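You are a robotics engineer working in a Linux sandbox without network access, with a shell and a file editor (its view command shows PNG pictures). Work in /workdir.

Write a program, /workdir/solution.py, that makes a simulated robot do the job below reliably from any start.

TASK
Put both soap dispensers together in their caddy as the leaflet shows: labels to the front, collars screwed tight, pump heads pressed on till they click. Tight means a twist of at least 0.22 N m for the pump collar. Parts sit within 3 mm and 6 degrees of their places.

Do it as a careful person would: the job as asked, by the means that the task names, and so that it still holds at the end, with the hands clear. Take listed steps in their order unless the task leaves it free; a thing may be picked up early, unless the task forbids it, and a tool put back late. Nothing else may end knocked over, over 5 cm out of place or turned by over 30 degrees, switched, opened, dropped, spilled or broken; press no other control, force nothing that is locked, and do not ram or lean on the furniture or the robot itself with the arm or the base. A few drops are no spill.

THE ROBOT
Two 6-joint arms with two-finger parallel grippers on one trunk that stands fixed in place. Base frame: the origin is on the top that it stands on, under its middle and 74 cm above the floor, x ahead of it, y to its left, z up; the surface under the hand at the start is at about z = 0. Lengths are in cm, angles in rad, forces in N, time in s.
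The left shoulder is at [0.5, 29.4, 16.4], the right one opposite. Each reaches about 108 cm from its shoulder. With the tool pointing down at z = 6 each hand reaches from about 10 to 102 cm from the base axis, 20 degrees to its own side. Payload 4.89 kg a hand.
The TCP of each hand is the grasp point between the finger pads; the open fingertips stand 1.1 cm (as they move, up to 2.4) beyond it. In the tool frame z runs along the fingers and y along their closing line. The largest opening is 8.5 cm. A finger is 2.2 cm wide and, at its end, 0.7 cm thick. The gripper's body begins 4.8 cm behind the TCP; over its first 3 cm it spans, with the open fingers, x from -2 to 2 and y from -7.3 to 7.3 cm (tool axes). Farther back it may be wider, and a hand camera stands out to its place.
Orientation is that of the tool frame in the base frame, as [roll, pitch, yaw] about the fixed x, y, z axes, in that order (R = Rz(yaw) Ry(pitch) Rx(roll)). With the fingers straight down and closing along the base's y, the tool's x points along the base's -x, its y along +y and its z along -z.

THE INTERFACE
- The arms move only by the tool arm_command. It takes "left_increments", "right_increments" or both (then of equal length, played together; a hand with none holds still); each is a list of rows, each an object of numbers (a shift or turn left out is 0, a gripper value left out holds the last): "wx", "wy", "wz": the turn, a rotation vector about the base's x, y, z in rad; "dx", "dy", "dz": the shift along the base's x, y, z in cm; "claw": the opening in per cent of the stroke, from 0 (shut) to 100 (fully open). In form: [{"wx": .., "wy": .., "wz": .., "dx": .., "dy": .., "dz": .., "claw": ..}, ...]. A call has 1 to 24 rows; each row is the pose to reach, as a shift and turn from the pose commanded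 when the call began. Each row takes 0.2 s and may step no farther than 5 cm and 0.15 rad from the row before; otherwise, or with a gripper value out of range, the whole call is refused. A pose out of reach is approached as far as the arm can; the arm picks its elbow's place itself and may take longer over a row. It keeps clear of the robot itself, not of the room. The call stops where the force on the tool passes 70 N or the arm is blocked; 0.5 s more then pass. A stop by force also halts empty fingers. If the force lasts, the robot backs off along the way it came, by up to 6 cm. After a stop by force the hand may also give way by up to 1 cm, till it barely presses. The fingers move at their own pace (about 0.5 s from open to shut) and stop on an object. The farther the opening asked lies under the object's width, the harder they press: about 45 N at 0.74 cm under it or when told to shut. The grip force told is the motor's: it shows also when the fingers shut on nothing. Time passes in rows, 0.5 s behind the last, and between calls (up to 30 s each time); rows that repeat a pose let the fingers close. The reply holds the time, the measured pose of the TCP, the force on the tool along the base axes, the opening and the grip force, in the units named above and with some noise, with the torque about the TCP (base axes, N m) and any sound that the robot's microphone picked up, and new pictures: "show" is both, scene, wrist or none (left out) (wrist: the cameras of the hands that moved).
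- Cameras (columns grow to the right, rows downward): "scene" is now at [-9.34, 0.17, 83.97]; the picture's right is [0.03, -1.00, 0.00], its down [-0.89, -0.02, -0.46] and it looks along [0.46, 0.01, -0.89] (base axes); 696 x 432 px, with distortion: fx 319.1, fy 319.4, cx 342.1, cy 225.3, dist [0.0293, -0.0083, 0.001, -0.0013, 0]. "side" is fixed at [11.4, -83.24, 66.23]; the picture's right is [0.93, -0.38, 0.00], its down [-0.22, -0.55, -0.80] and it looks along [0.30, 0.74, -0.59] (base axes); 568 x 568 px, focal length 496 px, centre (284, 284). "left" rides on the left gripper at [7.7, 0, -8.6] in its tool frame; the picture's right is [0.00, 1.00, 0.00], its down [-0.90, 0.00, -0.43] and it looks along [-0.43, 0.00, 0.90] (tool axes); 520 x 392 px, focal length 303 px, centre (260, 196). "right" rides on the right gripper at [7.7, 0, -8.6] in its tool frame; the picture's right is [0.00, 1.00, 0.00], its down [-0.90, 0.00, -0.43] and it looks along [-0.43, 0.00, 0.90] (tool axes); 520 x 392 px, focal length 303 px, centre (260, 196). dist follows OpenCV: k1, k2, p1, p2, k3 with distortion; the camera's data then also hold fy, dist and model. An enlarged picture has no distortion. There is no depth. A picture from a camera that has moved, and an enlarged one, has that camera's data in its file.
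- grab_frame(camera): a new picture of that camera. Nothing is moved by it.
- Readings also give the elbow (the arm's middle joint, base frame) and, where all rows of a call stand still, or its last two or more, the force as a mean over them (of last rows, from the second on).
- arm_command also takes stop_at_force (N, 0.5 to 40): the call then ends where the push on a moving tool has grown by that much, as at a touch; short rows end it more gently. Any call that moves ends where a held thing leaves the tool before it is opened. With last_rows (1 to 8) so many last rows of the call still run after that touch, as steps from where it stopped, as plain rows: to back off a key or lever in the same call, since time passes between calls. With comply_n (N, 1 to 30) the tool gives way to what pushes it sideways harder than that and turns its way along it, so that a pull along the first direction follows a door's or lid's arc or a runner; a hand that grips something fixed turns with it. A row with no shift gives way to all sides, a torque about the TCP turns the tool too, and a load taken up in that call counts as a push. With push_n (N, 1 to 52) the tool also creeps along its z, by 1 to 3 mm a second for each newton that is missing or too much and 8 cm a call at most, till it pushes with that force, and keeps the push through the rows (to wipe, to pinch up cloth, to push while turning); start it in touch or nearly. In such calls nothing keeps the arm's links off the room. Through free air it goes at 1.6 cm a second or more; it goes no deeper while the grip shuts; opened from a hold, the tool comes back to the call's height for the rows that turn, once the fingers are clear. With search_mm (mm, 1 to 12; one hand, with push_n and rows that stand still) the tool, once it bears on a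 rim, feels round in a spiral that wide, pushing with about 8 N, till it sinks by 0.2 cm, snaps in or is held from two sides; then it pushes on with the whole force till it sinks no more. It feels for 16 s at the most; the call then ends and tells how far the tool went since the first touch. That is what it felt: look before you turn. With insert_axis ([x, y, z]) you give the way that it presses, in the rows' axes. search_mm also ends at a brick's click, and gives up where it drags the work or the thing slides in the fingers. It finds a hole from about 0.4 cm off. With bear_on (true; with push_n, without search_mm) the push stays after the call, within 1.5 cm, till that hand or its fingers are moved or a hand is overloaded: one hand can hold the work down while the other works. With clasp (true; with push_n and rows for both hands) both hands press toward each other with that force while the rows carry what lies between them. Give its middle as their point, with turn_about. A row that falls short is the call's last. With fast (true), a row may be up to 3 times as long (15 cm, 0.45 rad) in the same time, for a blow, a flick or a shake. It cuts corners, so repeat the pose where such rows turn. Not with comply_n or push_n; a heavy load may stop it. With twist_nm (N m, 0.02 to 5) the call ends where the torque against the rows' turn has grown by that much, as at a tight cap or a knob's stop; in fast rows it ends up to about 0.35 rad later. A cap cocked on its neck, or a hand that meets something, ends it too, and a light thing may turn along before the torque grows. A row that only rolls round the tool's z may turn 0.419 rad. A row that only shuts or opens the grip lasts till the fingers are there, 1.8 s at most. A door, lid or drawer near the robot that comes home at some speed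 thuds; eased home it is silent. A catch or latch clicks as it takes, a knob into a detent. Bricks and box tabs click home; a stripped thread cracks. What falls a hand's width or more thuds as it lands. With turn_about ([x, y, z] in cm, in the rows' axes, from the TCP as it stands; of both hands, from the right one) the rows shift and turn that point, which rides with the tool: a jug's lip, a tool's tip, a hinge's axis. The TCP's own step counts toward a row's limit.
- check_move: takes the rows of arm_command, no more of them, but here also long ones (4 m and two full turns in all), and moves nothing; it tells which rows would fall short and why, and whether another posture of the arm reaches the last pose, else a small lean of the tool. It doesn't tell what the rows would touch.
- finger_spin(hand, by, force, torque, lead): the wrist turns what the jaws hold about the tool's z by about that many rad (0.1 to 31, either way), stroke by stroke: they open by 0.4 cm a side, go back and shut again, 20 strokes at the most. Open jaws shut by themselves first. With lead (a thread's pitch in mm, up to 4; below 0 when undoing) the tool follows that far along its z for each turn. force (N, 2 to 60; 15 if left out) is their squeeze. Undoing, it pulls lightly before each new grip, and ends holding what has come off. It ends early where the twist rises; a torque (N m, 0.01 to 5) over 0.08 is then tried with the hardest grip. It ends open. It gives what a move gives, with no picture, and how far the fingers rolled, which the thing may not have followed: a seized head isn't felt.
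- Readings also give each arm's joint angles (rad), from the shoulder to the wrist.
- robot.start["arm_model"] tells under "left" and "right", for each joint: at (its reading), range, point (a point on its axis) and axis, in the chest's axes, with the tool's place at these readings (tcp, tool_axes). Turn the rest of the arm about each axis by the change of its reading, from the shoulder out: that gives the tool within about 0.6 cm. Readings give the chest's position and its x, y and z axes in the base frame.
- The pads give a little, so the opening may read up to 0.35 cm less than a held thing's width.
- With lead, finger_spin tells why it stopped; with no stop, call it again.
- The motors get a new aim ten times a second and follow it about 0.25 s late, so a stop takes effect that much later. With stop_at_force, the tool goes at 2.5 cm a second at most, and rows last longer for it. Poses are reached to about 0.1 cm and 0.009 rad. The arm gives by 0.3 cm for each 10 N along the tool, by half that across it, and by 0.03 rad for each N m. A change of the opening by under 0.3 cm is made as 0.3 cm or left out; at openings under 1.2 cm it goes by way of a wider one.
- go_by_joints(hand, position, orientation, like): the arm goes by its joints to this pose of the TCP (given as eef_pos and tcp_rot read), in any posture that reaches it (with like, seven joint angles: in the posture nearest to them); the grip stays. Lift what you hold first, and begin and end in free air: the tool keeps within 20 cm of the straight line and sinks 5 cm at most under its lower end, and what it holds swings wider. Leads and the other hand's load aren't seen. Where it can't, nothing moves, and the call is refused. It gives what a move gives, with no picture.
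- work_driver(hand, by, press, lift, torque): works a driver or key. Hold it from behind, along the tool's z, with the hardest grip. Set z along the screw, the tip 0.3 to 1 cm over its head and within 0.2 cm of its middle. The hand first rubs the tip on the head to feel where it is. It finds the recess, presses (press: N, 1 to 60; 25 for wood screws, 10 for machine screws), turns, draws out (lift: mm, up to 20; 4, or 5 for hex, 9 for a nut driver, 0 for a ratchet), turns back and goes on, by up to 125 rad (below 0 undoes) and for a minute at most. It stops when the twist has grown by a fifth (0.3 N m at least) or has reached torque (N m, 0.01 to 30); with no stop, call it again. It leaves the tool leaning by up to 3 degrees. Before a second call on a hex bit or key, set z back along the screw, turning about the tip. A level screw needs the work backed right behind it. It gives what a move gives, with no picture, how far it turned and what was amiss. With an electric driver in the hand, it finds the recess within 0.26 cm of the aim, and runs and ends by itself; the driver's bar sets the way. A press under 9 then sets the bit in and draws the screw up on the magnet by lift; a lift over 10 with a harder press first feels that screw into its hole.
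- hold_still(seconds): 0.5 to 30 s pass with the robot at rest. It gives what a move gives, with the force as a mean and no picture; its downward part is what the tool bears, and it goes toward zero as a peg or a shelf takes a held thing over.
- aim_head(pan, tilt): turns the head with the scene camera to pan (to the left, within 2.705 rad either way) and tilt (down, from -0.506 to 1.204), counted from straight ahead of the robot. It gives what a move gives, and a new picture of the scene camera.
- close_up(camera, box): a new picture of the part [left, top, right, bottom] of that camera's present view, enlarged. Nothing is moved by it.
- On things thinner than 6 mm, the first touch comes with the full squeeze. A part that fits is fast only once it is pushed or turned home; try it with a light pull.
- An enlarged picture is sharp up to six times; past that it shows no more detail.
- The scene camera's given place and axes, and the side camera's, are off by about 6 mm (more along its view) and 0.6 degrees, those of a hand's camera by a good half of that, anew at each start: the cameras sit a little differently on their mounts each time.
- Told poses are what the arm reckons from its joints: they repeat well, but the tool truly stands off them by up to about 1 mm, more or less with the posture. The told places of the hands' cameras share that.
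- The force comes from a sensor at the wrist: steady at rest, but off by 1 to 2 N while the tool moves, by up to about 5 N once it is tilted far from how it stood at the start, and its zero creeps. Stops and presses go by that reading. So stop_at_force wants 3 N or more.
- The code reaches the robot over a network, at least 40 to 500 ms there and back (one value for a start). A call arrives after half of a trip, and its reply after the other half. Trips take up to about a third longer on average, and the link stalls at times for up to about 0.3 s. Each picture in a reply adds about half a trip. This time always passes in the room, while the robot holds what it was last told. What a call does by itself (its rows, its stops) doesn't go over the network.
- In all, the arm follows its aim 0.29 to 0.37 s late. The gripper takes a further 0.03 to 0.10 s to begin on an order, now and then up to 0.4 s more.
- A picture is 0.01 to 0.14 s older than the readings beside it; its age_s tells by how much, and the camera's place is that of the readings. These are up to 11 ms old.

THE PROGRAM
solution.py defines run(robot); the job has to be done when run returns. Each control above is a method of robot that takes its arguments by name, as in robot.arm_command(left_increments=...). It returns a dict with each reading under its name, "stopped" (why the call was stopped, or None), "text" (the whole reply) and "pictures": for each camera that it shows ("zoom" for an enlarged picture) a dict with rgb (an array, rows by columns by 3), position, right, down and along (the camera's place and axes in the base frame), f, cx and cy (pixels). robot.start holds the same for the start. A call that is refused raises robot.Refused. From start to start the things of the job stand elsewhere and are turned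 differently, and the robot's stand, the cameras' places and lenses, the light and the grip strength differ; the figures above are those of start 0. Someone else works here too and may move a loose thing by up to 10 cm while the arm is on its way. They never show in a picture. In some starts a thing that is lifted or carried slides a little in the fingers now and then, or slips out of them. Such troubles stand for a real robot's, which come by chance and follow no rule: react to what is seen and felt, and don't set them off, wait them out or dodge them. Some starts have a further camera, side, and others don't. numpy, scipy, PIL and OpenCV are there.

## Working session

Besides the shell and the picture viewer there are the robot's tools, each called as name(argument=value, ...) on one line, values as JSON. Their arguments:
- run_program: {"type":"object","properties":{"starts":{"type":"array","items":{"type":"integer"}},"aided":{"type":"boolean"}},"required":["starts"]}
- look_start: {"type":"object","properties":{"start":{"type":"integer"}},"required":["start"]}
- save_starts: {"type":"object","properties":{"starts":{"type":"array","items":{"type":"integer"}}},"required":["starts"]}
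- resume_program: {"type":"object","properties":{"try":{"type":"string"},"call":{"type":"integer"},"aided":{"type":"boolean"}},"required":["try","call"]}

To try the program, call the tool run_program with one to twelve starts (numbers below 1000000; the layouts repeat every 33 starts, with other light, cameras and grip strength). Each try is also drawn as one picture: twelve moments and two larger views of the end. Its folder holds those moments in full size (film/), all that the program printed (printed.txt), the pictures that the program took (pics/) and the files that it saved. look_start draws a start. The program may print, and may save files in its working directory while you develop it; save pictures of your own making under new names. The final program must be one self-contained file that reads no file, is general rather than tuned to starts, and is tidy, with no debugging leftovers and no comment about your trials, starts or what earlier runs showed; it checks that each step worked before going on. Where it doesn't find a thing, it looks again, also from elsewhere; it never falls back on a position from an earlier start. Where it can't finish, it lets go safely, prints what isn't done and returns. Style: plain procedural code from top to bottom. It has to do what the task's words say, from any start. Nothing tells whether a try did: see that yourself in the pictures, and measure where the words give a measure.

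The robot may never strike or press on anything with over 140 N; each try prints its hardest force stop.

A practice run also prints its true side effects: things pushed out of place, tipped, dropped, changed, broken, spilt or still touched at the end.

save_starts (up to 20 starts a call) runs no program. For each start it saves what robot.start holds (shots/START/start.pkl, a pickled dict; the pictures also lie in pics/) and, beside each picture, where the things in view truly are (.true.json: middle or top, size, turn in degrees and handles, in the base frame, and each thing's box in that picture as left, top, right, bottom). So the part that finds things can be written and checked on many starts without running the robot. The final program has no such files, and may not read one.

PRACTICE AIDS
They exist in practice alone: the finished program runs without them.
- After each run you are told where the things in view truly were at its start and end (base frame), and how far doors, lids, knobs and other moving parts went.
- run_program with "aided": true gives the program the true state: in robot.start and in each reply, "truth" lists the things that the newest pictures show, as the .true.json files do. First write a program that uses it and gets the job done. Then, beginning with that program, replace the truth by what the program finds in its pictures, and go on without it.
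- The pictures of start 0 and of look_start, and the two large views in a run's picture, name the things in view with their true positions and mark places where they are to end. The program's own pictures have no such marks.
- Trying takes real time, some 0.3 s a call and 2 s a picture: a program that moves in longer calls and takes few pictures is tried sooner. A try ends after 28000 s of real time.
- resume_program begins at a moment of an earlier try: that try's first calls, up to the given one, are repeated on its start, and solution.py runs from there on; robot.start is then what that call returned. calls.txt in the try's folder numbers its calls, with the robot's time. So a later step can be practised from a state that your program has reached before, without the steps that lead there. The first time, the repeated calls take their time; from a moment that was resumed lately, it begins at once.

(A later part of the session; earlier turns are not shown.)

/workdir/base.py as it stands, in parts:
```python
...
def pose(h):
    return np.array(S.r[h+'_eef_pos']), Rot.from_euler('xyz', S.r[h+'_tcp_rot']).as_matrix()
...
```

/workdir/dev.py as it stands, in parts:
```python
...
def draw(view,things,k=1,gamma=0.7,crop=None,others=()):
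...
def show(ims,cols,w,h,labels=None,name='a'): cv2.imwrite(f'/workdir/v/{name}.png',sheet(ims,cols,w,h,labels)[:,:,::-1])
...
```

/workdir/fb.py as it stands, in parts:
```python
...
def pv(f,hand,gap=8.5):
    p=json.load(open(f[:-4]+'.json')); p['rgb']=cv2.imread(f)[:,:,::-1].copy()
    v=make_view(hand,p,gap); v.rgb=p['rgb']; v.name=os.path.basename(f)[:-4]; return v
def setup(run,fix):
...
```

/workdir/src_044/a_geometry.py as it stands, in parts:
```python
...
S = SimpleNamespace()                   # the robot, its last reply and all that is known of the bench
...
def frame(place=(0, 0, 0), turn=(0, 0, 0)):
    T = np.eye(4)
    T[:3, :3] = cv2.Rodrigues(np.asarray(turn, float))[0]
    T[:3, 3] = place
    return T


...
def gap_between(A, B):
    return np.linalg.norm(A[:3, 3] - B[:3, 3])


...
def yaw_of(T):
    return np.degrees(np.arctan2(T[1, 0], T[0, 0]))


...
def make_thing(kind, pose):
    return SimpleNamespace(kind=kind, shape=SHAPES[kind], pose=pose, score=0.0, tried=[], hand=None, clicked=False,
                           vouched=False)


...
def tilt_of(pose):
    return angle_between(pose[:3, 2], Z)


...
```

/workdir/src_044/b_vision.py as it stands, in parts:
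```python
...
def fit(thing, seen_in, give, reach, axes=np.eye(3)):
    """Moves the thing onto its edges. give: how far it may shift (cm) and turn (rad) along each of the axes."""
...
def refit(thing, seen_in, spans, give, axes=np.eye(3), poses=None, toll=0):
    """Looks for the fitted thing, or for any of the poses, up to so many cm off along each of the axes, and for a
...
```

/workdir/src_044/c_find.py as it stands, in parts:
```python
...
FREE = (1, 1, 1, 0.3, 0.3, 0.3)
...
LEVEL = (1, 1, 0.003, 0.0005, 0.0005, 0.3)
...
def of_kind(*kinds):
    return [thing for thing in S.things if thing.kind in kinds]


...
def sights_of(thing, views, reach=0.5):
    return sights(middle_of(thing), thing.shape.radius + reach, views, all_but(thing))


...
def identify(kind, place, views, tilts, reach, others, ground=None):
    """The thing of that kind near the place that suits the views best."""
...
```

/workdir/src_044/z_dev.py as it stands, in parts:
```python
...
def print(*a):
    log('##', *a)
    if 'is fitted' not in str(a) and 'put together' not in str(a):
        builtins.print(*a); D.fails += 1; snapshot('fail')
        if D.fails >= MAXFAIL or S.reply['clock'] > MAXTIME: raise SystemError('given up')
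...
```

View /workdir/v/a.png

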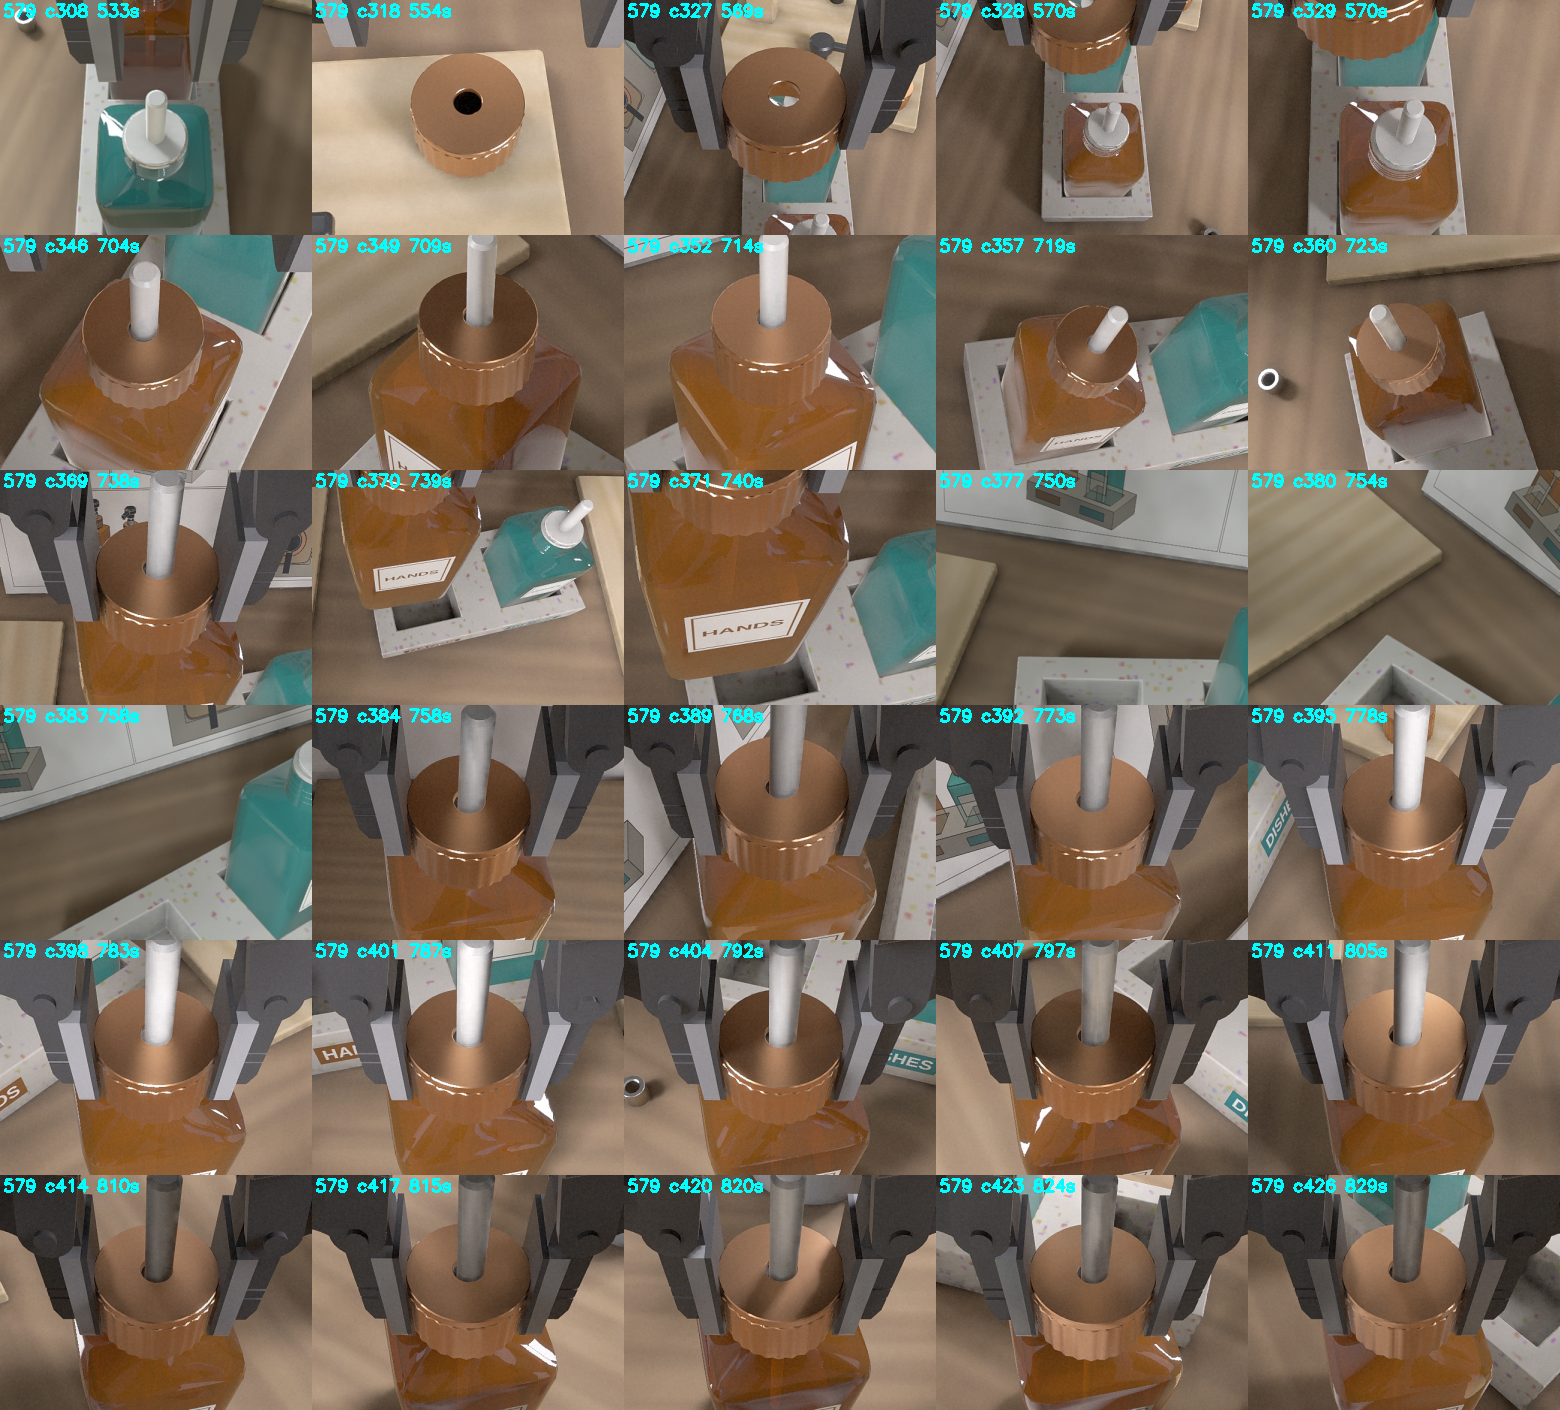

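View /workdir/runs/044_start579/film.png

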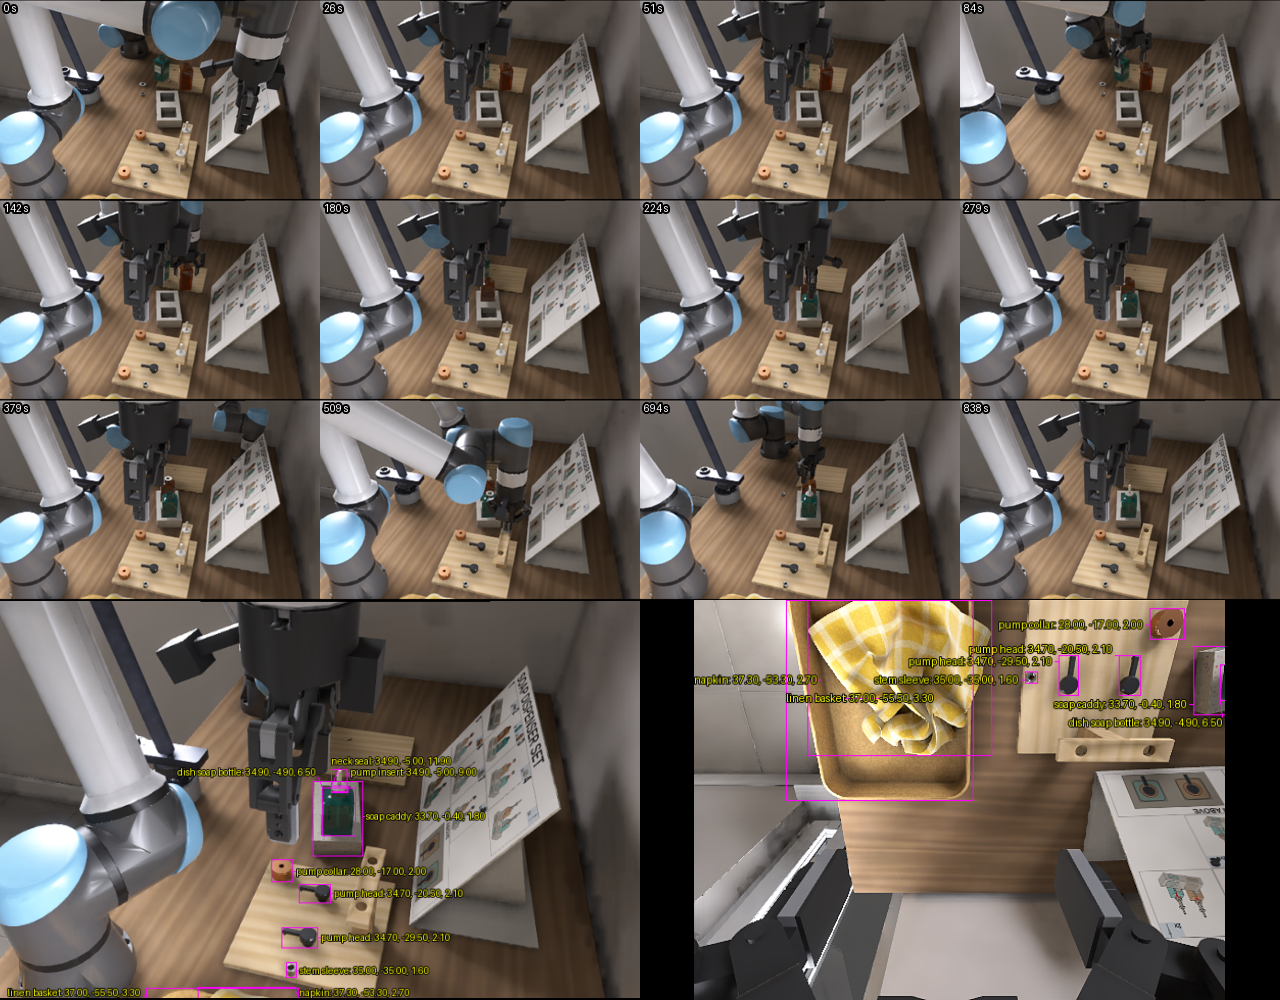

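```bash
cd /workdir; cat > t_579.py <<'E'
from fb import *
P=setup('044_start579',[('caddy',(33.7,-0.4),-74),('pump board',(36,-25),-90),('leaflet',(58.9,-0.4),-87),('bottle board',(35,24),-90),('basket',(37,-55.5),-90)])
caddy=of_kind('caddy')[0]; print(caddy.pose[:3,3],yaw_of(caddy.pose))
ims=[]; views=[]
seat=caddy.pose@frame((0,-4.6,10.8)); print('seat',seat[:3,3])
for c in (346,349,352):
    views.append(pv(P[c],'left',4.7))
    found=make_thing('collar',seat); seen_in=sights_of(found,views[-2:]); higher=0.7*(len(views)>2)
    fit(found, seen_in, (0.3, 0.3, 0.02, 0.002, 0.002, 0.1), 0.15); s1=found.score
    refit(found, seen_in, (0.7, 0.7, higher), (0.2, 0.2, 0.01 + higher / 7, 0.03, 0.03, 0.1))
    print(c,round(s1,2),round(found.score,2),found.pose[:3,3],round(tilt_of(found.pose),1),round(gap_between(found.pose,seat),2)); ims.append(draw(views[-1],[found],1))
vs=views+[pv(P[c],'left',8.5) for c in (357,360)]
t=identify('collar',seat[:3,3]+Z,vs,(0,),1.2,S.things,10.8); print('free',t.score,t.pose[:3,3],tilt_of(t.pose),t.pose[:3,2])
t=make_thing('collar',t.pose); fit(t,sights_of(t,vs),FREE,0.3); print('free',t.score,t.pose[:3,3],tilt_of(t.pose),t.pose[:3,2])
b=make_thing('amber bottle',t.pose@frame(-10*Z)); b.pose[:3,:3]=caddy.pose[:3,:3]; fit(b,sights_of(b,vs),FREE,0.3); print('bottle',b.score,b.pose[:3,3],tilt_of(b.pose),yaw_of(b.pose))
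fit(caddy,sights_of(caddy,vs[3:]),LEVEL,0.3); print(caddy.score,caddy.pose[:3,3],yaw_of(caddy.pose))
ims+=[draw(v,[t,b,caddy],1) for v in vs[2:]]
show(ims,3,520,392)
E
OPENBLAS_NUM_THREADS=1 python t_579.py; grep -h "home .* collar" runs/0{35,36,37,39,41,43}_start*/log.txt | awk '{for(i=1;i<=NF;i++) if($i=="collar") print $2, $(i+1)}' | sort -k2 | head -8; sed -n 249,330p src/g_handle.py
```

```text
[0.56 0.56 0.55 0.55 0.5 ]
[0.57 0.55 0.57 0.6  0.59]
[33.653 -0.449 -0.001] -164.32119020996905
seat [32.407  3.981 10.798]
346 0.07 0.52 [32.868  3.958 10.796] 1.2 0.46
349 0.08 0.5 [32.862  3.963 10.806] 0.5 0.46
352 0.14 0.49 [32.859  3.965 10.819] 0.4 0.45
free 0.5409783161186033 [32.875  3.978 10.825] 0.7174426386708119 [-0.011 -0.006  1.   ]
free 0.5278922788515399 [32.851  3.981 10.832] 0.8626182171224482 [ 0.014 -0.006  1.   ]
bottle 0.31747957319427283 [33.079  3.911  0.883] 1.843607652605495 -166.7635356952983
0.31718636288447843 [33.836 -0.47  -0.001] -166.70973242351198
True 0.38
True 0.42
True 0.45
True 0.45
True 0.45
True 0.46
True 0.46
True 0.47
    room = room_among(all_but(S.held), spots, 0, 8.0)
    from_bases = np.min([np.hypot(*(spots - arm.points[0]).T[:2]) for arm in S.arms.values()], axis=0)
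    cost = np.hypot(*(spots - middle_of(of_kind('caddy')[0])).T[:2]) / 10 - room + (36 - from_bases).clip(0)
    best = [i for i in np.argsort(cost) if room[i] > 0.6 * S.held.shape.radius + 1.5]
    return spots[best[:count]] - 0.5 * Z


def bench_places(part):
    """Tool poses that put the held part on the bench top, as near to upright as the hand can turn it, and their costs.
    A bottle that wouldn't stand is laid flat, so that it can be taken from the side of its neck."""
    hand, axis, others = part.hand, part.grip[:3, 2], all_but(part)
    upright = np.degrees(np.arctan2(axis[0], -axis[2]))
    tilts = {max(0, abs(upright) - lean) for lean in (90, 75, 60, 45)}
    if part.kind in (*POCKETS, 'insert'):
        tilts = {90 if tilt > 10 or part.kind == 'insert' else tilt for tilt in tilts}
    places = list(itertools.product(enumerate(free_spots(14)), range(0, 360, 30)))
    goals, costs = [], []
    for tilt in tilts:
        leaning = turned(Y, upright - np.copysign(tilt, upright)) @ DOWNWARD @ part.grip
        poses = [resting(part.shape, turned(Z, heading) @ leaning, spot, 0) for (_, spot), heading in places]
        poses = np.array(poses) @ inverse(part.grip)
        short = max(0, 0.2 - tool_room(poses[:1], part.gap, [])[0])
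        poses = frame((short + 0.3) * Z) @ poses
        cost = tilt / 5 + 20 * short + np.array([rank / 4 for (rank, _), _ in places])
        cost += (effort(hand, poses, WIDEST, others) + effort(hand, poses @ frame(-6 * Z), WIDEST, others)) / 2
        if tilt == 90:
            regrips = poses @ turned(Y, np.copysign(40, upright) - upright) @ frame(-4 * Z)
            efforts = [effort(hand, regrips @ turned(Z, spin), WIDEST, others) for spin in (0, 180)]
            cost += np.min(efforts, axis=0).clip(0, 30)
        goals, costs = [*goals, *poses], [*costs, *cost]
    return np.array(goals), np.array(costs)


def rack_places(insert):
    """Tool poses that hang the held insert into the rack's hole farthest from the other insert, and their costs."""
    others = [other for other in of_kind('insert') if other is not insert]
    hole = max(rack_poses(), key=lambda pose: sum(gap_between(pose, other.pose) for other in others))
    goals = np.array([hole @ turned(Z, spin) @ inverse(insert.grip) for spin in ALL_ROUND])
    return goals, effort(insert.hand, goals, WIDEST, all_but(insert, *of_kind('pump board')))


def set_down():
    """Puts the held part on a free place; an insert that is held by its stem goes into the rack."""
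    part, hand = S.held, S.held.hand
    check_grip()
    is_for_rack = part.kind == 'insert' and part.direct
    (goals, costs), height = (rack_places(part), 12.5) if is_for_rack else (bench_places(part), 3)
    goal = goals[reach_one([hand], frame(height * Z) @ goals, penalties=costs, beyond=goals)[1]]
    feel(hand, frame(height * Z) @ goal, frame(-0.4 * Z) @ goal, 4, 0.25)
    let_go(hand)
    glide(hand, tool_pose(hand) @ frame(-6 * Z), 2.5)
```

View /workdir/v/a.png

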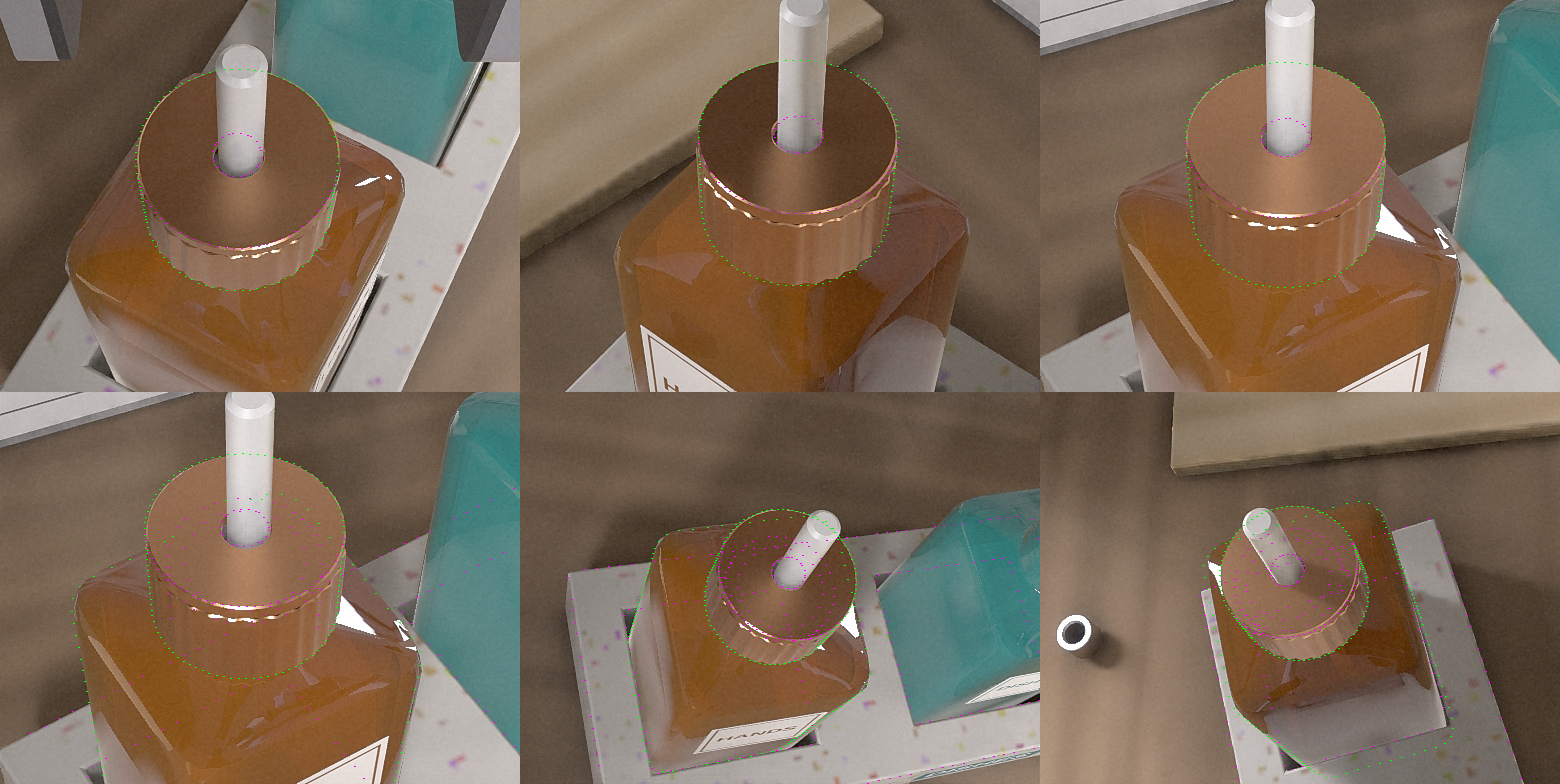

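```bash
cd /workdir && cmp solution.py final_044.py && cat src/h_steps.py
```

```text
# ---------------------------------------------------------------- putting the dispensers together

def seating(height, entry, rest, slack, guide, plain_tries):
    """height: of the part's foot over the bench when it is home. entry: how much higher it may first touch.
    rest: how much higher it is when the hand has lowered it. slack: within so much of that, it is surely on its seat.
    guide: the part by which the hand aims. plain_tries: how often it aims anew before it feels round for the way in."""
    return SimpleNamespace(height=height, entry=entry, rest=rest, slack=slack, guide=guide, plain_tries=plain_tries)


SEATS = {'bottle': seating(CADDY_FLOOR, 2.8, 0, 1.5, None, 1),
         'seal': seating(11.5, 0.6, 0.25, 0.22, 'bottle', 1),
         'insert': seating(2.3, 10.0, 0, 1.5, 'seal', 3),
         'collar': seating(10.8, 4.9, 0.9, 0.4, 'insert', 0),
         'sleeve': seating(12.8, 2.9, 0, 0.9, 'insert', 0),
         'head': seating(14.55, 1.15, 0.65, 0.9, 'insert', 1)}
TIGHT = 0.22
POCKET_PLAY = 2.6                       # tightening turns a bottle clockwise in its pocket by up to so many degrees
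FAINT = 0.15


def seat_of(step, pocket):
    """The pose of that step's part when it is home."""
    seat = of_kind('caddy')[0].pose @ frame((0, POCKETS[pocket], SEATS[step].height))
    if SEATS[step].guide:
        seat[:2, 3] = S.stacks[pocket][SEATS[step].guide].pose[:2, 3]
    return seat @ turned(Z, -POCKET_PLAY / 2 if step == 'head' else 0)


def showing(part, pose):
    """What there is to see of the part when it sits at that pose on a bottle."""
    return make_thing('stem' if part.kind == 'insert' else part.kind, pose)


def seek_caddy(hand):
    """Looks for the caddy from high above the place where it last stood."""
    place = middle_of(of_kind('caddy')[0])
    poses = [camera_at(hand, place + (0, y, 44), place, X) for y in (-9, 9)]
    if not place_fixture('caddy', [look(hand) for pose in poses if travel(hand, pose)]):
        raise Setback('the caddy was not found')


def sight_caddy(hand):
    """The caddy as the hand's camera shows it near its place."""
    caddy = of_kind('caddy')[0]
    seen_in = sights_of(caddy, [look(hand, middle_of(caddy), 22)])
    found = make_thing('caddy', caddy.pose)
    fit(found, seen_in, LEVEL, 0.15)
    refit(found, seen_in, (1.5, 1.5, 0), LEVEL)
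    return found


def vouch_for(hand, step, pocket):
    """Has the free hand look for a fitted part that glare may have hidden. If it is gone, its step is open again."""
    stack = S.stacks[pocket]
    part, pose = stack[step], stack[step].pose
    if not is_home(hand, part, step, pocket):
        if step == list(stack)[-1]:
            del stack[step]
        raise Setback(f'the {part.kind} no longer shows on its seat')
    part.pose, part.vouched = pose, True


def sight_seat(hand, step, pocket):
    """Measures where the caddy and the part that takes the next one stand.
    False if one of them didn't show, so that the hand had to make way for the other to look."""
    found = sight_caddy(hand)
    if found.score < 0.2:
        seek_caddy(other_hand(hand))
        return False
    move_caddy(found.pose)
    if SEATS[step].guide:
        guide = S.stacks[pocket][SEATS[step].guide]
        seen_in = sights_of(guide, [look(hand, apply(guide.pose, (guide.shape.height - 1) * Z), 9)])
        found, give = showing(guide, guide.pose), (0.3, 0.3, 0.01, 0.0005, 0.0005, 0.005)
        fit(found, seen_in, give, 0.1)
        if refit(found, seen_in, (0.5, 0.5, 0), give) > FAINT:
            guide.pose[:2, 3] = found.pose[:2, 3] + found.pose[:2, 2] * guide.shape.height
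        elif not guide.vouched:
            vouch_for(other_hand(hand), SEATS[step].guide, pocket)
            return False
    return True


def excess(part, step):
    """How much higher the part is than the hand should be able to lower it."""
    return part.pose[2, 3] - SEATS[step].height - SEATS[step].rest


def put_on(step, pocket):
    """Lowers the held part onto its seat: a collar onto the thread, a head till it clicks.
    A hand that leans too far to see the seat has the other hand look for it."""
    part, hand, seat, first_grip = S.held, S.held.hand, SEATS[step], S.held.grip
    spins = ALL_ROUND if HOLDS[part.kind].round else [0]
    is_blind = angle_between(part.grip[:3, 2], -Z) > 35
    if is_blind:
        seek_caddy(other_hand(hand))
    for attempt in range(3):
        goals = np.array([seat_of(step, pocket) @ turned(Z, spin) @ inverse(part.grip) for spin in spins])
        costs = effort(hand, goals, WIDEST, all_but(part, of_kind('caddy')[0], *S.stacks[pocket].values()))
        hovers = [frame((seat.entry + 7) * Z + 2 * side * goal[:3, 1]) @ goal for goal in goals for side in (1, -1)]
        _, index = reach_one([hand], hovers, np.repeat(costs, 2), beyond=np.repeat(frame(seat.rest * Z) @ goals, 2, 0))
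        check_grip()
        if step == 'bottle' and gap_between(part.grip, first_grip) > 2:
            part.direct = False
            raise Setback(f'the {part.kind} has slid too far in the fingers')
        if not is_blind and not sight_seat(hand, step, pocket):
            continue
        goal = seat_of(step, pocket) @ turned(Z, spins[index // 2]) @ inverse(part.grip)
        aside = np.cross(goal[:3, 1], Z) * (0, -0.6, 0.6)[attempt] * (step == 'insert')
        above, bottom = frame((seat.entry + 0.7) * Z + aside) @ goal, frame((seat.rest - 0.2) * Z) @ goal
        glide(hand, frame(2 * Z) @ above)
        glide(hand, above)
        is_untouched = feel(hand, above, bottom, 5, 0.3 if step == 'insert' else 0.15)
        if is_untouched and not is_blind and sight_caddy(hand).score < 0.06:
            glide(hand, above)
            continue
        if excess(part, step) > 0.25:
            check_grip()
        if excess(part, step) > 0.25 and attempt >= seat.plain_tries:
            play(hand, [tool_pose(hand)] * 2, push_n=9, search_mm=3, insert_axis=[0, 0, -1])
        elif 0.25 < excess(part, step) < seat.slack and step != 'head':
            feel(hand, tool_pose(hand), bottom, 5, 0.15)
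        if excess(part, step) < seat.slack and (step != 'head' or press_home(seat_of(step, pocket))):
            return
        rise(hand, seat.entry + 2 - seat.rest - excess(part, step))
    raise Setback(f'the {part.kind} does not go onto its seat')


def tighten(hand, collar, seat):
    """Screws the collar down, then proves the twist with the hardest grip."""
    hold = HOLDS['collar']

    def square(foot, spin=0):
        place = np.r_[collar.pose[:2, 3], foot + hold.at[2, 3] - hold.bite + fingertip(hold.width)]
        return frame(place) @ turned(Z, yaw_of(tool_pose(hand)) + 180 + spin) @ DOWNWARD

    S.held = None
    if not is_near(tool_pose(hand), square(collar.pose[2, 3]), 0.2, 0.025):
        set_gap(hand, hold.width + 1.2)
        glide(hand, square(collar.pose[2, 3]))
    for _ in range(3):
        note(S.robot.finger_spin(hand=hand, by=25, force=20, torque=TIGHT + 0.04, lead=3))
        set_gap(hand, hold.width + 1.2)
        regrips = np.array([square(seat[2, 3] + 0.2, spin) for spin in (0, -30, 30)])
        glide(hand, regrips[np.abs(postures(hand, regrips)[0][:, 5]).argmin()])
        set_gap(hand, 0)
        gripped = tool_pose(hand)
        if gap_of(hand) < hold.width - 0.4:
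            break
        play(hand, [gripped @ turned(Z, 0.7 * k) for k in range(1, 21)], twist_nm=TIGHT + 0.05)
        if 'torque' in (S.reply['stopped'] or ''):
            return
    raise Setback('the collar does not come tight')


def press_home(seat):
    """Pushes the held head onto the stem till it clicks, and sets its nozzle to the front. True if it has gone on."""
    head, hand = S.held, S.held.hand
    home = frame((seat[2, 3] - head.pose[2, 3]) * Z) @ tool_pose(hand)
    for force in (22, 32):
        if not head.clicked:
            feel(hand, tool_pose(hand), frame(-GIVE * (force + 3) * Z) @ home, force, 0.08)
            play(hand, [frame(GIVE * S.reply[hand + '_contact_force'][2] * Z) @ tool_pose(hand)])
    check_grip()
    facing = nudged(head.pose, 0, Z * turn_of(seat @ inverse(head.pose)), head.pose[:3, 3])
    if angle_between(head.pose[:3, 0], facing[:3, 0]) > 2:
        glide(hand, facing @ inverse(head.grip))
    return head.clicked or head.pose[2, 3] < seat[2, 3] + 0.2


def is_home(hand, part, step, pocket):
    """Looks at the part on its seat, from further sides if need be. True if it sits where and as it should."""
    seat, views = seat_of(step, pocket), []
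    aim = apply(seat, 12 * Z if step == 'insert' else part.shape.middle)
    size, tipping = (9, 0.002) if step == 'insert' else (2 * part.shape.radius + 3, 0.03)
    for bearings in ((0, 15, -15) if step == 'bottle' or hand != S.busy else (), (35, 55, 15), (-35, -55, -15)):
        if bearings:
            front = frame((8, 0, 22 - seat[2, 3])) @ turned(Z, 180) @ DOWNWARD
            fronts = [seat @ turned(Z, bearing) @ front for bearing in bearings]
            reach_one([hand], fronts, penalties=np.arange(3))
        views.append(look(hand, aim, size))
        found, seen_in, higher = showing(part, seat), sights_of(part, views[-2:]), 0.7 * (len(views) > 2)
        fit(found, seen_in, (0.3, 0.3, 0.02, 0.002, 0.002, 0.1), 0.15)
        refit(found, seen_in, (0.7, 0.7, higher), (0.2, 0.2, 0.01 + higher / 7, tipping, tipping, 0.1))
        part.pose, part.score = found.pose, found.score
        if step == 'bottle':
            face_label(part, views)
        turn = np.degrees(np.linalg.norm(turn_of(part.pose @ inverse(seat))))
        askew = turn if step in ('bottle', 'head') else tilt_of(part.pose)
        if part.score > FAINT and gap_between(part.pose, seat) < 0.5 and askew < (4 if step == 'head' else 7):
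            return True
    if part.score < 2 * FAINT:
        part.pose = seat
    return False


def fetch(kind, step, pocket):
    """Gets the step's part into a hand, upright. True if the hand has taken it on the stem, where it was left."""
    for _ in range(4):
        if S.held:
            set_down()
        part = next_part(kind, seat_of(step, pocket))
        grasp(part, seat_of(step, pocket))
        is_in_line = np.hypot(*(part.pose - seat_of(step, pocket))[:2, 3]) < 0.5
        if SEATS[step].guide == 'insert' and is_in_line and excess(part, step) < 0.5:
            return True
        lift(part)
        if part.direct:
            return False
    raise Setback(f'the {kind} could not be stood upright')


def open_jobs():
    """The steps still to do, in the leaflet's order.
    The bottle in hand goes first; one that gives trouble waits for the other."""
    in_hand = S.held.kind if S.held else None
    pockets = sorted(S.stacks, key=lambda pocket: -1 if pocket == in_hand else S.attempts['bottle', pocket] // 3)
    return [(step, pocket) for step in SEATS for pocket in pockets if step not in S.stacks[pocket]]


def install():
    """Fetches the part for the next step, fits it and checks it.
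    A part still in hand gets one more try with that grip; an insert, which would roll away, is not put down at all."""
    step, pocket = open_jobs()[0]
    kind = pocket if step == 'bottle' else step
    S.attempts[step, pocket] += 1
    if S.held and S.held.kind == kind and S.held.direct:
        S.held.direct = kind == 'insert'
        put_on(step, pocket)
    elif not fetch(kind, step, pocket) or (step == 'head' and not press_home(seat_of(step, pocket))):
        put_on(step, pocket)
    part, hand, seat = S.held, S.held.hand, seat_of(step, pocket)
    if step == 'collar':
        tighten(hand, part, seat)
    let_go(hand)
    rise(hand, 6)
    if not is_home(hand, part, step, pocket):
        raise Setback(f'the {kind} does not sit as it should')
    part.pose = frame(np.r_[(part.pose - seat)[:2, 3], 0]) @ seat
    S.stacks[pocket][step] = part
    print(f'{S.reply["clock"]:.0f} s: the {step} is fitted ({pocket})')


def back_off():
    """After a setback: the hand lets go unless it carries a part, and draws back if it is down among the things."""
    hand = S.busy
    if not S.held and S.reply[hand + '_grip_force'] > 3:
        let_go(hand)
    if room_among(all_but(S.held), tool_pose(hand)[None, :3, 3], 0, 5.0)[0] < 4 or tool_pose(hand)[2, 3] < 8:
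        play(hand, straight(tool_pose(hand), tool_pose(hand) @ frame(-6 * Z), 2.5))


def persist(action, *arguments):
    """Tries the action till it works, a few times at most."""
    for attempt in range(8):
        try:
            if attempt:
                back_off()
            action(*arguments)
            return True
        except (Setback, S.robot.Refused) as setback:
            print(f'{S.reply["clock"]:.0f} s: {setback}')
    return False


def begin(robot):
    S.robot, S.reply, S.held, S.busy = robot, robot.start, None, 'left'
    S.arms = {hand: make_arm(hand) for hand in HANDS}
    S.mount = {hand: inverse(tool_pose(hand)) @ camera_pose(robot.start['pictures'][hand]) for hand in HANDS}
    S.correction, S.calibrated = {hand: np.eye(4) for hand in HANDS}, set()
    S.things = [make_thing('arm base', frame((*arm.points[0, :2], 0))) for arm in S.arms.values()]
    S.things += [make_thing('mast', np.eye(4)), make_thing('walls', frame(NEAREST_BOARD))]
    S.stacks, S.attempts = {pocket: {} for pocket in POCKETS}, collections.Counter()
    S.spares, S.refuted, S.views = [], [], []
    S.searches, S.failed_surveys, S.outdated, S.fruitless = 0, 0, True, False


def run(robot):
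    begin(robot)
    if persist(survey):
        for bottle in sorted(of_kind(*POCKETS), key=lambda bottle: gap_between(bottle.pose, of_kind('caddy')[0].pose)):
            S.stacks[bottle.kind] = S.stacks.pop(bottle.kind)
        while open_jobs() and sum(S.attempts.values()) < 60 and persist(install):
            pass
    if open_jobs():
        persist(back_off)
    if S.held:
        persist(set_down)
    for hand in (S.busy, other_hand(S.busy)):
        persist(park, hand, parkings(hand))
    undone = ', '.join(f'{step} ({pocket})' for step, pocket in open_jobs())
    print(f'Not done: {undone}' if undone else 'Both dispensers are put together.')
```

```bash
cd /workdir && cat mk.sh ed.py && wc -l src/*.py && grep -n "^def " src/*.py
```

```text
#!/bin/bash
# [UNTIL=step] mk.sh [final | resume-pickle]
cd /workdir
if [ "$1" = final ]; then cat src/[a-y]_*.py > solution.py
else cat src/[a-z]_*.py > solution.py; [ -n "$1" ] && sed -i "s#^RESUME = None#RESUME = '/workdir/$1'#" solution.py
  [ -n "$SCENE" ] && sed -i "s#^SCENE = None#SCENE = '$SCENE'#" solution.py
  [ -n "$UNTIL" ] && sed -i "s#^UNTIL = None#UNTIL = '$UNTIL'#" solution.py; fi
python -m py_compile solution.py && wc -l solution.py
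def sub(f,a,b,n=1):
    s=open(f).read(); assert s.count(a)>=1,(f,a); assert n==0 or s.count(a)==n,(f,a,s.count(a)); open(f,'w').write(s.replace(a,b))
def func(f,name,new):
    """replace a whole top-level function"""
    import re
    s=open(f).read(); m=re.search(r'^def '+name+r'\(.*?(?=\n\n\n|\n*\Z)',s,re.S|re.M); assert m,(f,name)
    open(f,'w').write(s[:m.start()]+new.strip('\n')+s[m.end():])
A,B,C,Dd,Ee,F,G,H,Zz=['/workdir/src/'+x for x in ('a_geometry.py','b_vision.py','c_find.py','d_arms.py','e_moves.py','f_survey.py','g_handle.py','h_steps.py','z_dev.py')]
   301 src/a_geometry.py
   233 src/b_vision.py
   221 src/c_find.py
   253 src/d_arms.py
   148 src/e_moves.py
   153 src/f_survey.py
   299 src/g_handle.py
   294 src/h_steps.py
   181 src/z_dev.py
  2083 total
src/a_geometry.py:18:def unit(v):
src/a_geometry.py:23:def frame(place=(0, 0, 0), turn=(0, 0, 0)):
src/a_geometry.py:30:def frame_from_axes(place, axes):
src/a_geometry.py:34:def turned(axis, degrees):
src/a_geometry.py:38:def turn_of(T):
src/a_geometry.py:42:def inverse(T):
src/a_geometry.py:49:def apply(T, points):
src/a_geometry.py:53:def nudged(T, shift, turn, pivot):
src/a_geometry.py:58:def angle_between(a, b):
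src/a_geometry.py:62:def gap_between(A, B):
src/a_geometry.py:66:def is_near(A, B, shift, turn):
src/a_geometry.py:70:def yaw_of(T):
src/a_geometry.py:74:def aligning(a, b):
src/a_geometry.py:79:def spread(reach, step):
src/a_geometry.py:83:def grid(*axes):
src/a_geometry.py:95:def ring(z, radius, half_x=0, half_y=0, sides=40):
src/a_geometry.py:103:def lathe(*profile, sides=40):
src/a_geometry.py:107:def oblong(z, half_x, half_y, x=0, y=0):
src/a_geometry.py:111:def bore_lines(height, radius, chamfer):
src/a_geometry.py:118:def planes_of(points):
src/a_geometry.py:122:def edges_of(points, bend):
src/a_geometry.py:135:def make_shape(solids, lines=(), plain=(), bore=0, bend=25, tint=NEUTRAL, tint_aloft=NEUTRAL, spacing=0.15,
src/a_geometry.py:212:def fingertip(gap):
src/a_geometry.py:218:def gripper_shape(gap):
src/a_geometry.py:230:def make_thing(kind, pose):
src/a_geometry.py:235:def middle_of(thing):
src/a_geometry.py:239:def core_of(thing):
src/a_geometry.py:244:def lowest_of(thing):
src/a_geometry.py:248:def is_aloft(shape, pose):
src/a_geometry.py:252:def tilt_of(pose):
src/a_geometry.py:256:def planes_in(things):
src/a_geometry.py:261:def screened(points, eye, solids, grown=-0.03):
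src/a_geometry.py:274:def self_screened(points, eye, shape):
src/a_geometry.py:283:def outline(shape, pose, eye, screens, count, faint=False):
src/b_vision.py:4:def camera_pose(picture):
src/b_vision.py:8:def make_view(hand, picture, gap):
src/b_vision.py:22:def eye_pose(view):
src/b_vision.py:26:def project(view, points):
src/b_vision.py:31:def pixels_per_cm(view, point):
src/b_vision.py:35:def in_picture(view, pixels, border=3):
src/b_vision.py:40:def sample(image, pixels):
src/b_vision.py:45:def saturated(power):
src/b_vision.py:49:def across(edges, normals):
src/b_vision.py:55:def blurred_edges(view, blur):
src/b_vision.py:69:def cover(view, things, margin=4):
src/b_vision.py:82:def sights(middle, radius, views, others):
src/b_vision.py:93:def support(shape, pose, shifts, view, edge, blur):
src/b_vision.py:113:def rate(shape, pose, shifts, seen_in, blur, strict=False):
src/b_vision.py:131:def likeliest(shape, poses, shifts, seen_in, blur):
src/b_vision.py:138:def score_of(thing, seen_in):
src/b_vision.py:142:def outlines(thing, seen_in):
src/b_vision.py:148:def measure(thing, view, edge, reach):
src/b_vision.py:175:def fit(thing, seen_in, give, reach, axes=np.eye(3)):
src/b_vision.py:195:def refit(thing, seen_in, spans, give, axes=np.eye(3), poses=None, toll=0):
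src/b_vision.py:208:def fit_mount(hand, caddy, seen_in):
src/c_find.py:17:def of_kind(*kinds):
src/c_find.py:21:def all_but(*things):
src/c_find.py:25:def sights_of(thing, views, reach=0.5):
src/c_find.py:29:def depth_in(thing, points):
src/c_find.py:35:def ground_under(place):
src/c_find.py:46:def grounds_near(place, reach):
src/c_find.py:50:def resting(shape, turn, place, ground, seen_in=()):
src/c_find.py:62:def find_fixture(kind, views, others):
src/c_find.py:84:def blobs(kind, views, count):
src/c_find.py:119:def attitudes(kind, tilt):
src/c_find.py:129:def is_sunk(thing, ground):
src/c_find.py:136:def settle(thing, seen_in, reach):
src/c_find.py:160:def identify(kind, place, views, tilts, reach, others, ground=None):
src/c_find.py:178:def rack_poses():
src/c_find.py:182:def racked_insert(pose, views):
src/c_find.py:190:def find_parts(kind, views, count):
src/c_find.py:207:def label_signs(bottle, views):
src/d_arms.py:12:def tool_pose(hand):
src/d_arms.py:16:def joints_of(hand):
src/d_arms.py:20:def gap_of(hand):
src/d_arms.py:24:def other_hand(hand):
src/d_arms.py:28:def beads(start, end, radius):
src/d_arms.py:33:def make_arm(hand):
src/d_arms.py:55:def joint_turn(arm, joint, angles):
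src/d_arms.py:61:def link_poses(arm, joints):
src/d_arms.py:67:def carried_by(poses, points):
src/d_arms.py:71:def turn_toward(axis, a, b):
src/d_arms.py:76:def turn_till(axis, a, b, products):
src/d_arms.py:84:def postures(hand, poses):
src/d_arms.py:107:def gripper_balls(gap):
src/d_arms.py:121:def is_holding(hand):
src/d_arms.py:125:def tool_balls(hand, gap):
src/d_arms.py:133:def room_among(things, centres, radii, reach=ROOMY + 1):
src/d_arms.py:150:def room_between(centres, radii, other_centres, other_radii):
src/d_arms.py:156:def tool_room(poses, gap, things, floor=0):
src/d_arms.py:163:def body_of(hand, poses, joints, gap):
src/d_arms.py:171:def room_at(hand, poses, joints, gap, things, other_pose=None):
src/d_arms.py:188:def effort(hand, poses, gap, things):
src/d_arms.py:204:def straight(start, goal, step=4.4, angle=0.135):
src/d_arms.py:211:def swing(hand, start, goal):
src/d_arms.py:222:def raised(pose, balls, level, way=Z):
src/d_arms.py:227:def route(hand, goal, gap, other_pose):
src/e_moves.py:13:def note(reply):
src/e_moves.py:25:def rows_to(hand, poses, gap):
src/e_moves.py:37:def play(hand, poses, gap=None, **options):
src/e_moves.py:48:def set_gap(hand, gap):
src/e_moves.py:52:def glide(hand, goal, step=4.4):
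src/e_moves.py:58:def rise(hand, height):
src/e_moves.py:62:def feel(hand, start, goal, force, step):
src/e_moves.py:67:def bar(hand, pose, width):
src/e_moves.py:72:def follow(hand, goal, gap, beyond=()):
src/e_moves.py:87:def parkings(hand):
src/e_moves.py:97:def park(hand, poses):
src/e_moves.py:101:def travel(hand, goal, gap=WIDEST, beyond=()):
src/e_moves.py:119:def reach_one(hands, poses, penalties=0, beyond=None):
src/e_moves.py:131:def camera_at(hand, eye, target, down):
src/e_moves.py:138:def look(hand, point=None, size=None):
src/f_survey.py:16:def is_fitted(thing):
src/f_survey.py:20:def loose(*kinds):
src/f_survey.py:24:def overview(hand):
src/f_survey.py:35:def fitted_parts():
src/f_survey.py:39:def move_caddy(pose):
src/f_survey.py:47:def lenience():
src/f_survey.py:52:def place_fixture(kind, views):
src/f_survey.py:74:def calibrate(hand):
src/f_survey.py:90:def admit(part):
src/f_survey.py:97:def find_stock(views):
src/f_survey.py:115:def survey():
src/f_survey.py:139:def next_part(kind, near):
src/g_handle.py:5:def holding(width, at, bite, squeeze, spins, lean=-1):
src/g_handle.py:33:def recognise(part, views):
src/g_handle.py:59:def face_label(bottle, views):
src/g_handle.py:66:def is_blocked(hand, poses, part):
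src/g_handle.py:74:def inspect(part):
src/g_handle.py:96:def grips_on(part, hold, leans):
src/g_handle.py:119:def plan_grasps(part, seat, hold, leans):
src/g_handle.py:153:def hover_over(part, seat, choices, loyalty):
src/g_handle.py:169:def take_hold(hand, part, hold):
src/g_handle.py:178:def grasp(part, seat):
src/g_handle.py:209:def lift(part):
src/g_handle.py:216:def check_grip():
src/g_handle.py:241:def let_go(hand):
src/g_handle.py:246:def free_spots(count):
src/g_handle.py:256:def bench_places(part):
src/g_handle.py:282:def rack_places(insert):
src/g_handle.py:290:def set_down():
src/h_steps.py:5:def seating(height, entry, rest, slack, guide, plain_tries):
src/h_steps.py:23:def seat_of(step, pocket):
src/h_steps.py:31:def showing(part, pose):
src/h_steps.py:36:def seek_caddy(hand):
src/h_steps.py:44:def sight_caddy(hand):
src/h_steps.py:54:def vouch_for(hand, step, pocket):
src/h_steps.py:65:def sight_seat(hand, step, pocket):
src/h_steps.py:86:def excess(part, step):
src/h_steps.py:91:def put_on(step, pocket):
src/h_steps.py:131:def tighten(hand, collar, seat):
src/h_steps.py:158:def press_home(seat):
src/h_steps.py:173:def is_home(hand, part, step, pocket):
src/h_steps.py:199:def fetch(kind, step, pocket):
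src/h_steps.py:215:def open_jobs():
src/h_steps.py:223:def install():
src/h_steps.py:246:def back_off():
src/h_steps.py:255:def persist(action, *arguments):
src/h_steps.py:268:def begin(robot):
src/h_steps.py:280:def run(robot):
src/z_dev.py:15:def log(*a): builtins.print(*a, file=D.log)
src/z_dev.py:16:def print(*a):
src/z_dev.py:21:def chain():
src/z_dev.py:50:def true_of(thing):
src/z_dev.py:56:def told(thing): return f"{thing.kind} {thing.score:.2f} at{thing.pose[:3, 3]} tilt{tilt_of(thing.pose):.1f} yaw{yaw_of(thing.pose):.0f}" + true_of(thing)
src/z_dev.py:57:def shot(view, things, name):
src/z_dev.py:65:def after(name):
src/z_dev.py:79:def make_view(hand, picture, gap):
src/z_dev.py:87:def _(out):
src/z_dev.py:93:def _(out, part, views): log('    recognise', told(part)); shot(views[-1], [part], 'rec_' + part.kind[:5])
src/z_dev.py:95:def _(out, bottle, views): log('    label', out, label_signs(bottle, views), told(bottle))
src/z_dev.py:97:def _(out):
src/z_dev.py:101:def _(out, hand, step, pocket):
src/z_dev.py:106:def _(out, hand):
src/z_dev.py:109:def _(out, *a, **k): D.scores.append(round(float(out), 2))
src/z_dev.py:111:def _(out, hand, part, step, pocket): log('    home', out, (part.pose - seat_of(step, pocket))[:3, 3], told(part)); shot(D.view, [part], 'home_' + step)
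src/z_dev.py:113:def _(out, hand, *a): log('    mount', hand, np.round(out, 2))
src/z_dev.py:115:def _(out, part, seat, choices, loyalty):
src/z_dev.py:117:def snapshot(folder):
src/z_dev.py:121:def persist(action, *a):
src/z_dev.py:130:def begin(robot):
src/z_dev.py:136:def run(robot):
src/z_dev.py:142:def truth_list(): return list(D.truth.values() if isinstance(D.truth, dict) else D.truth)
src/z_dev.py:143:def drop(robot):
```

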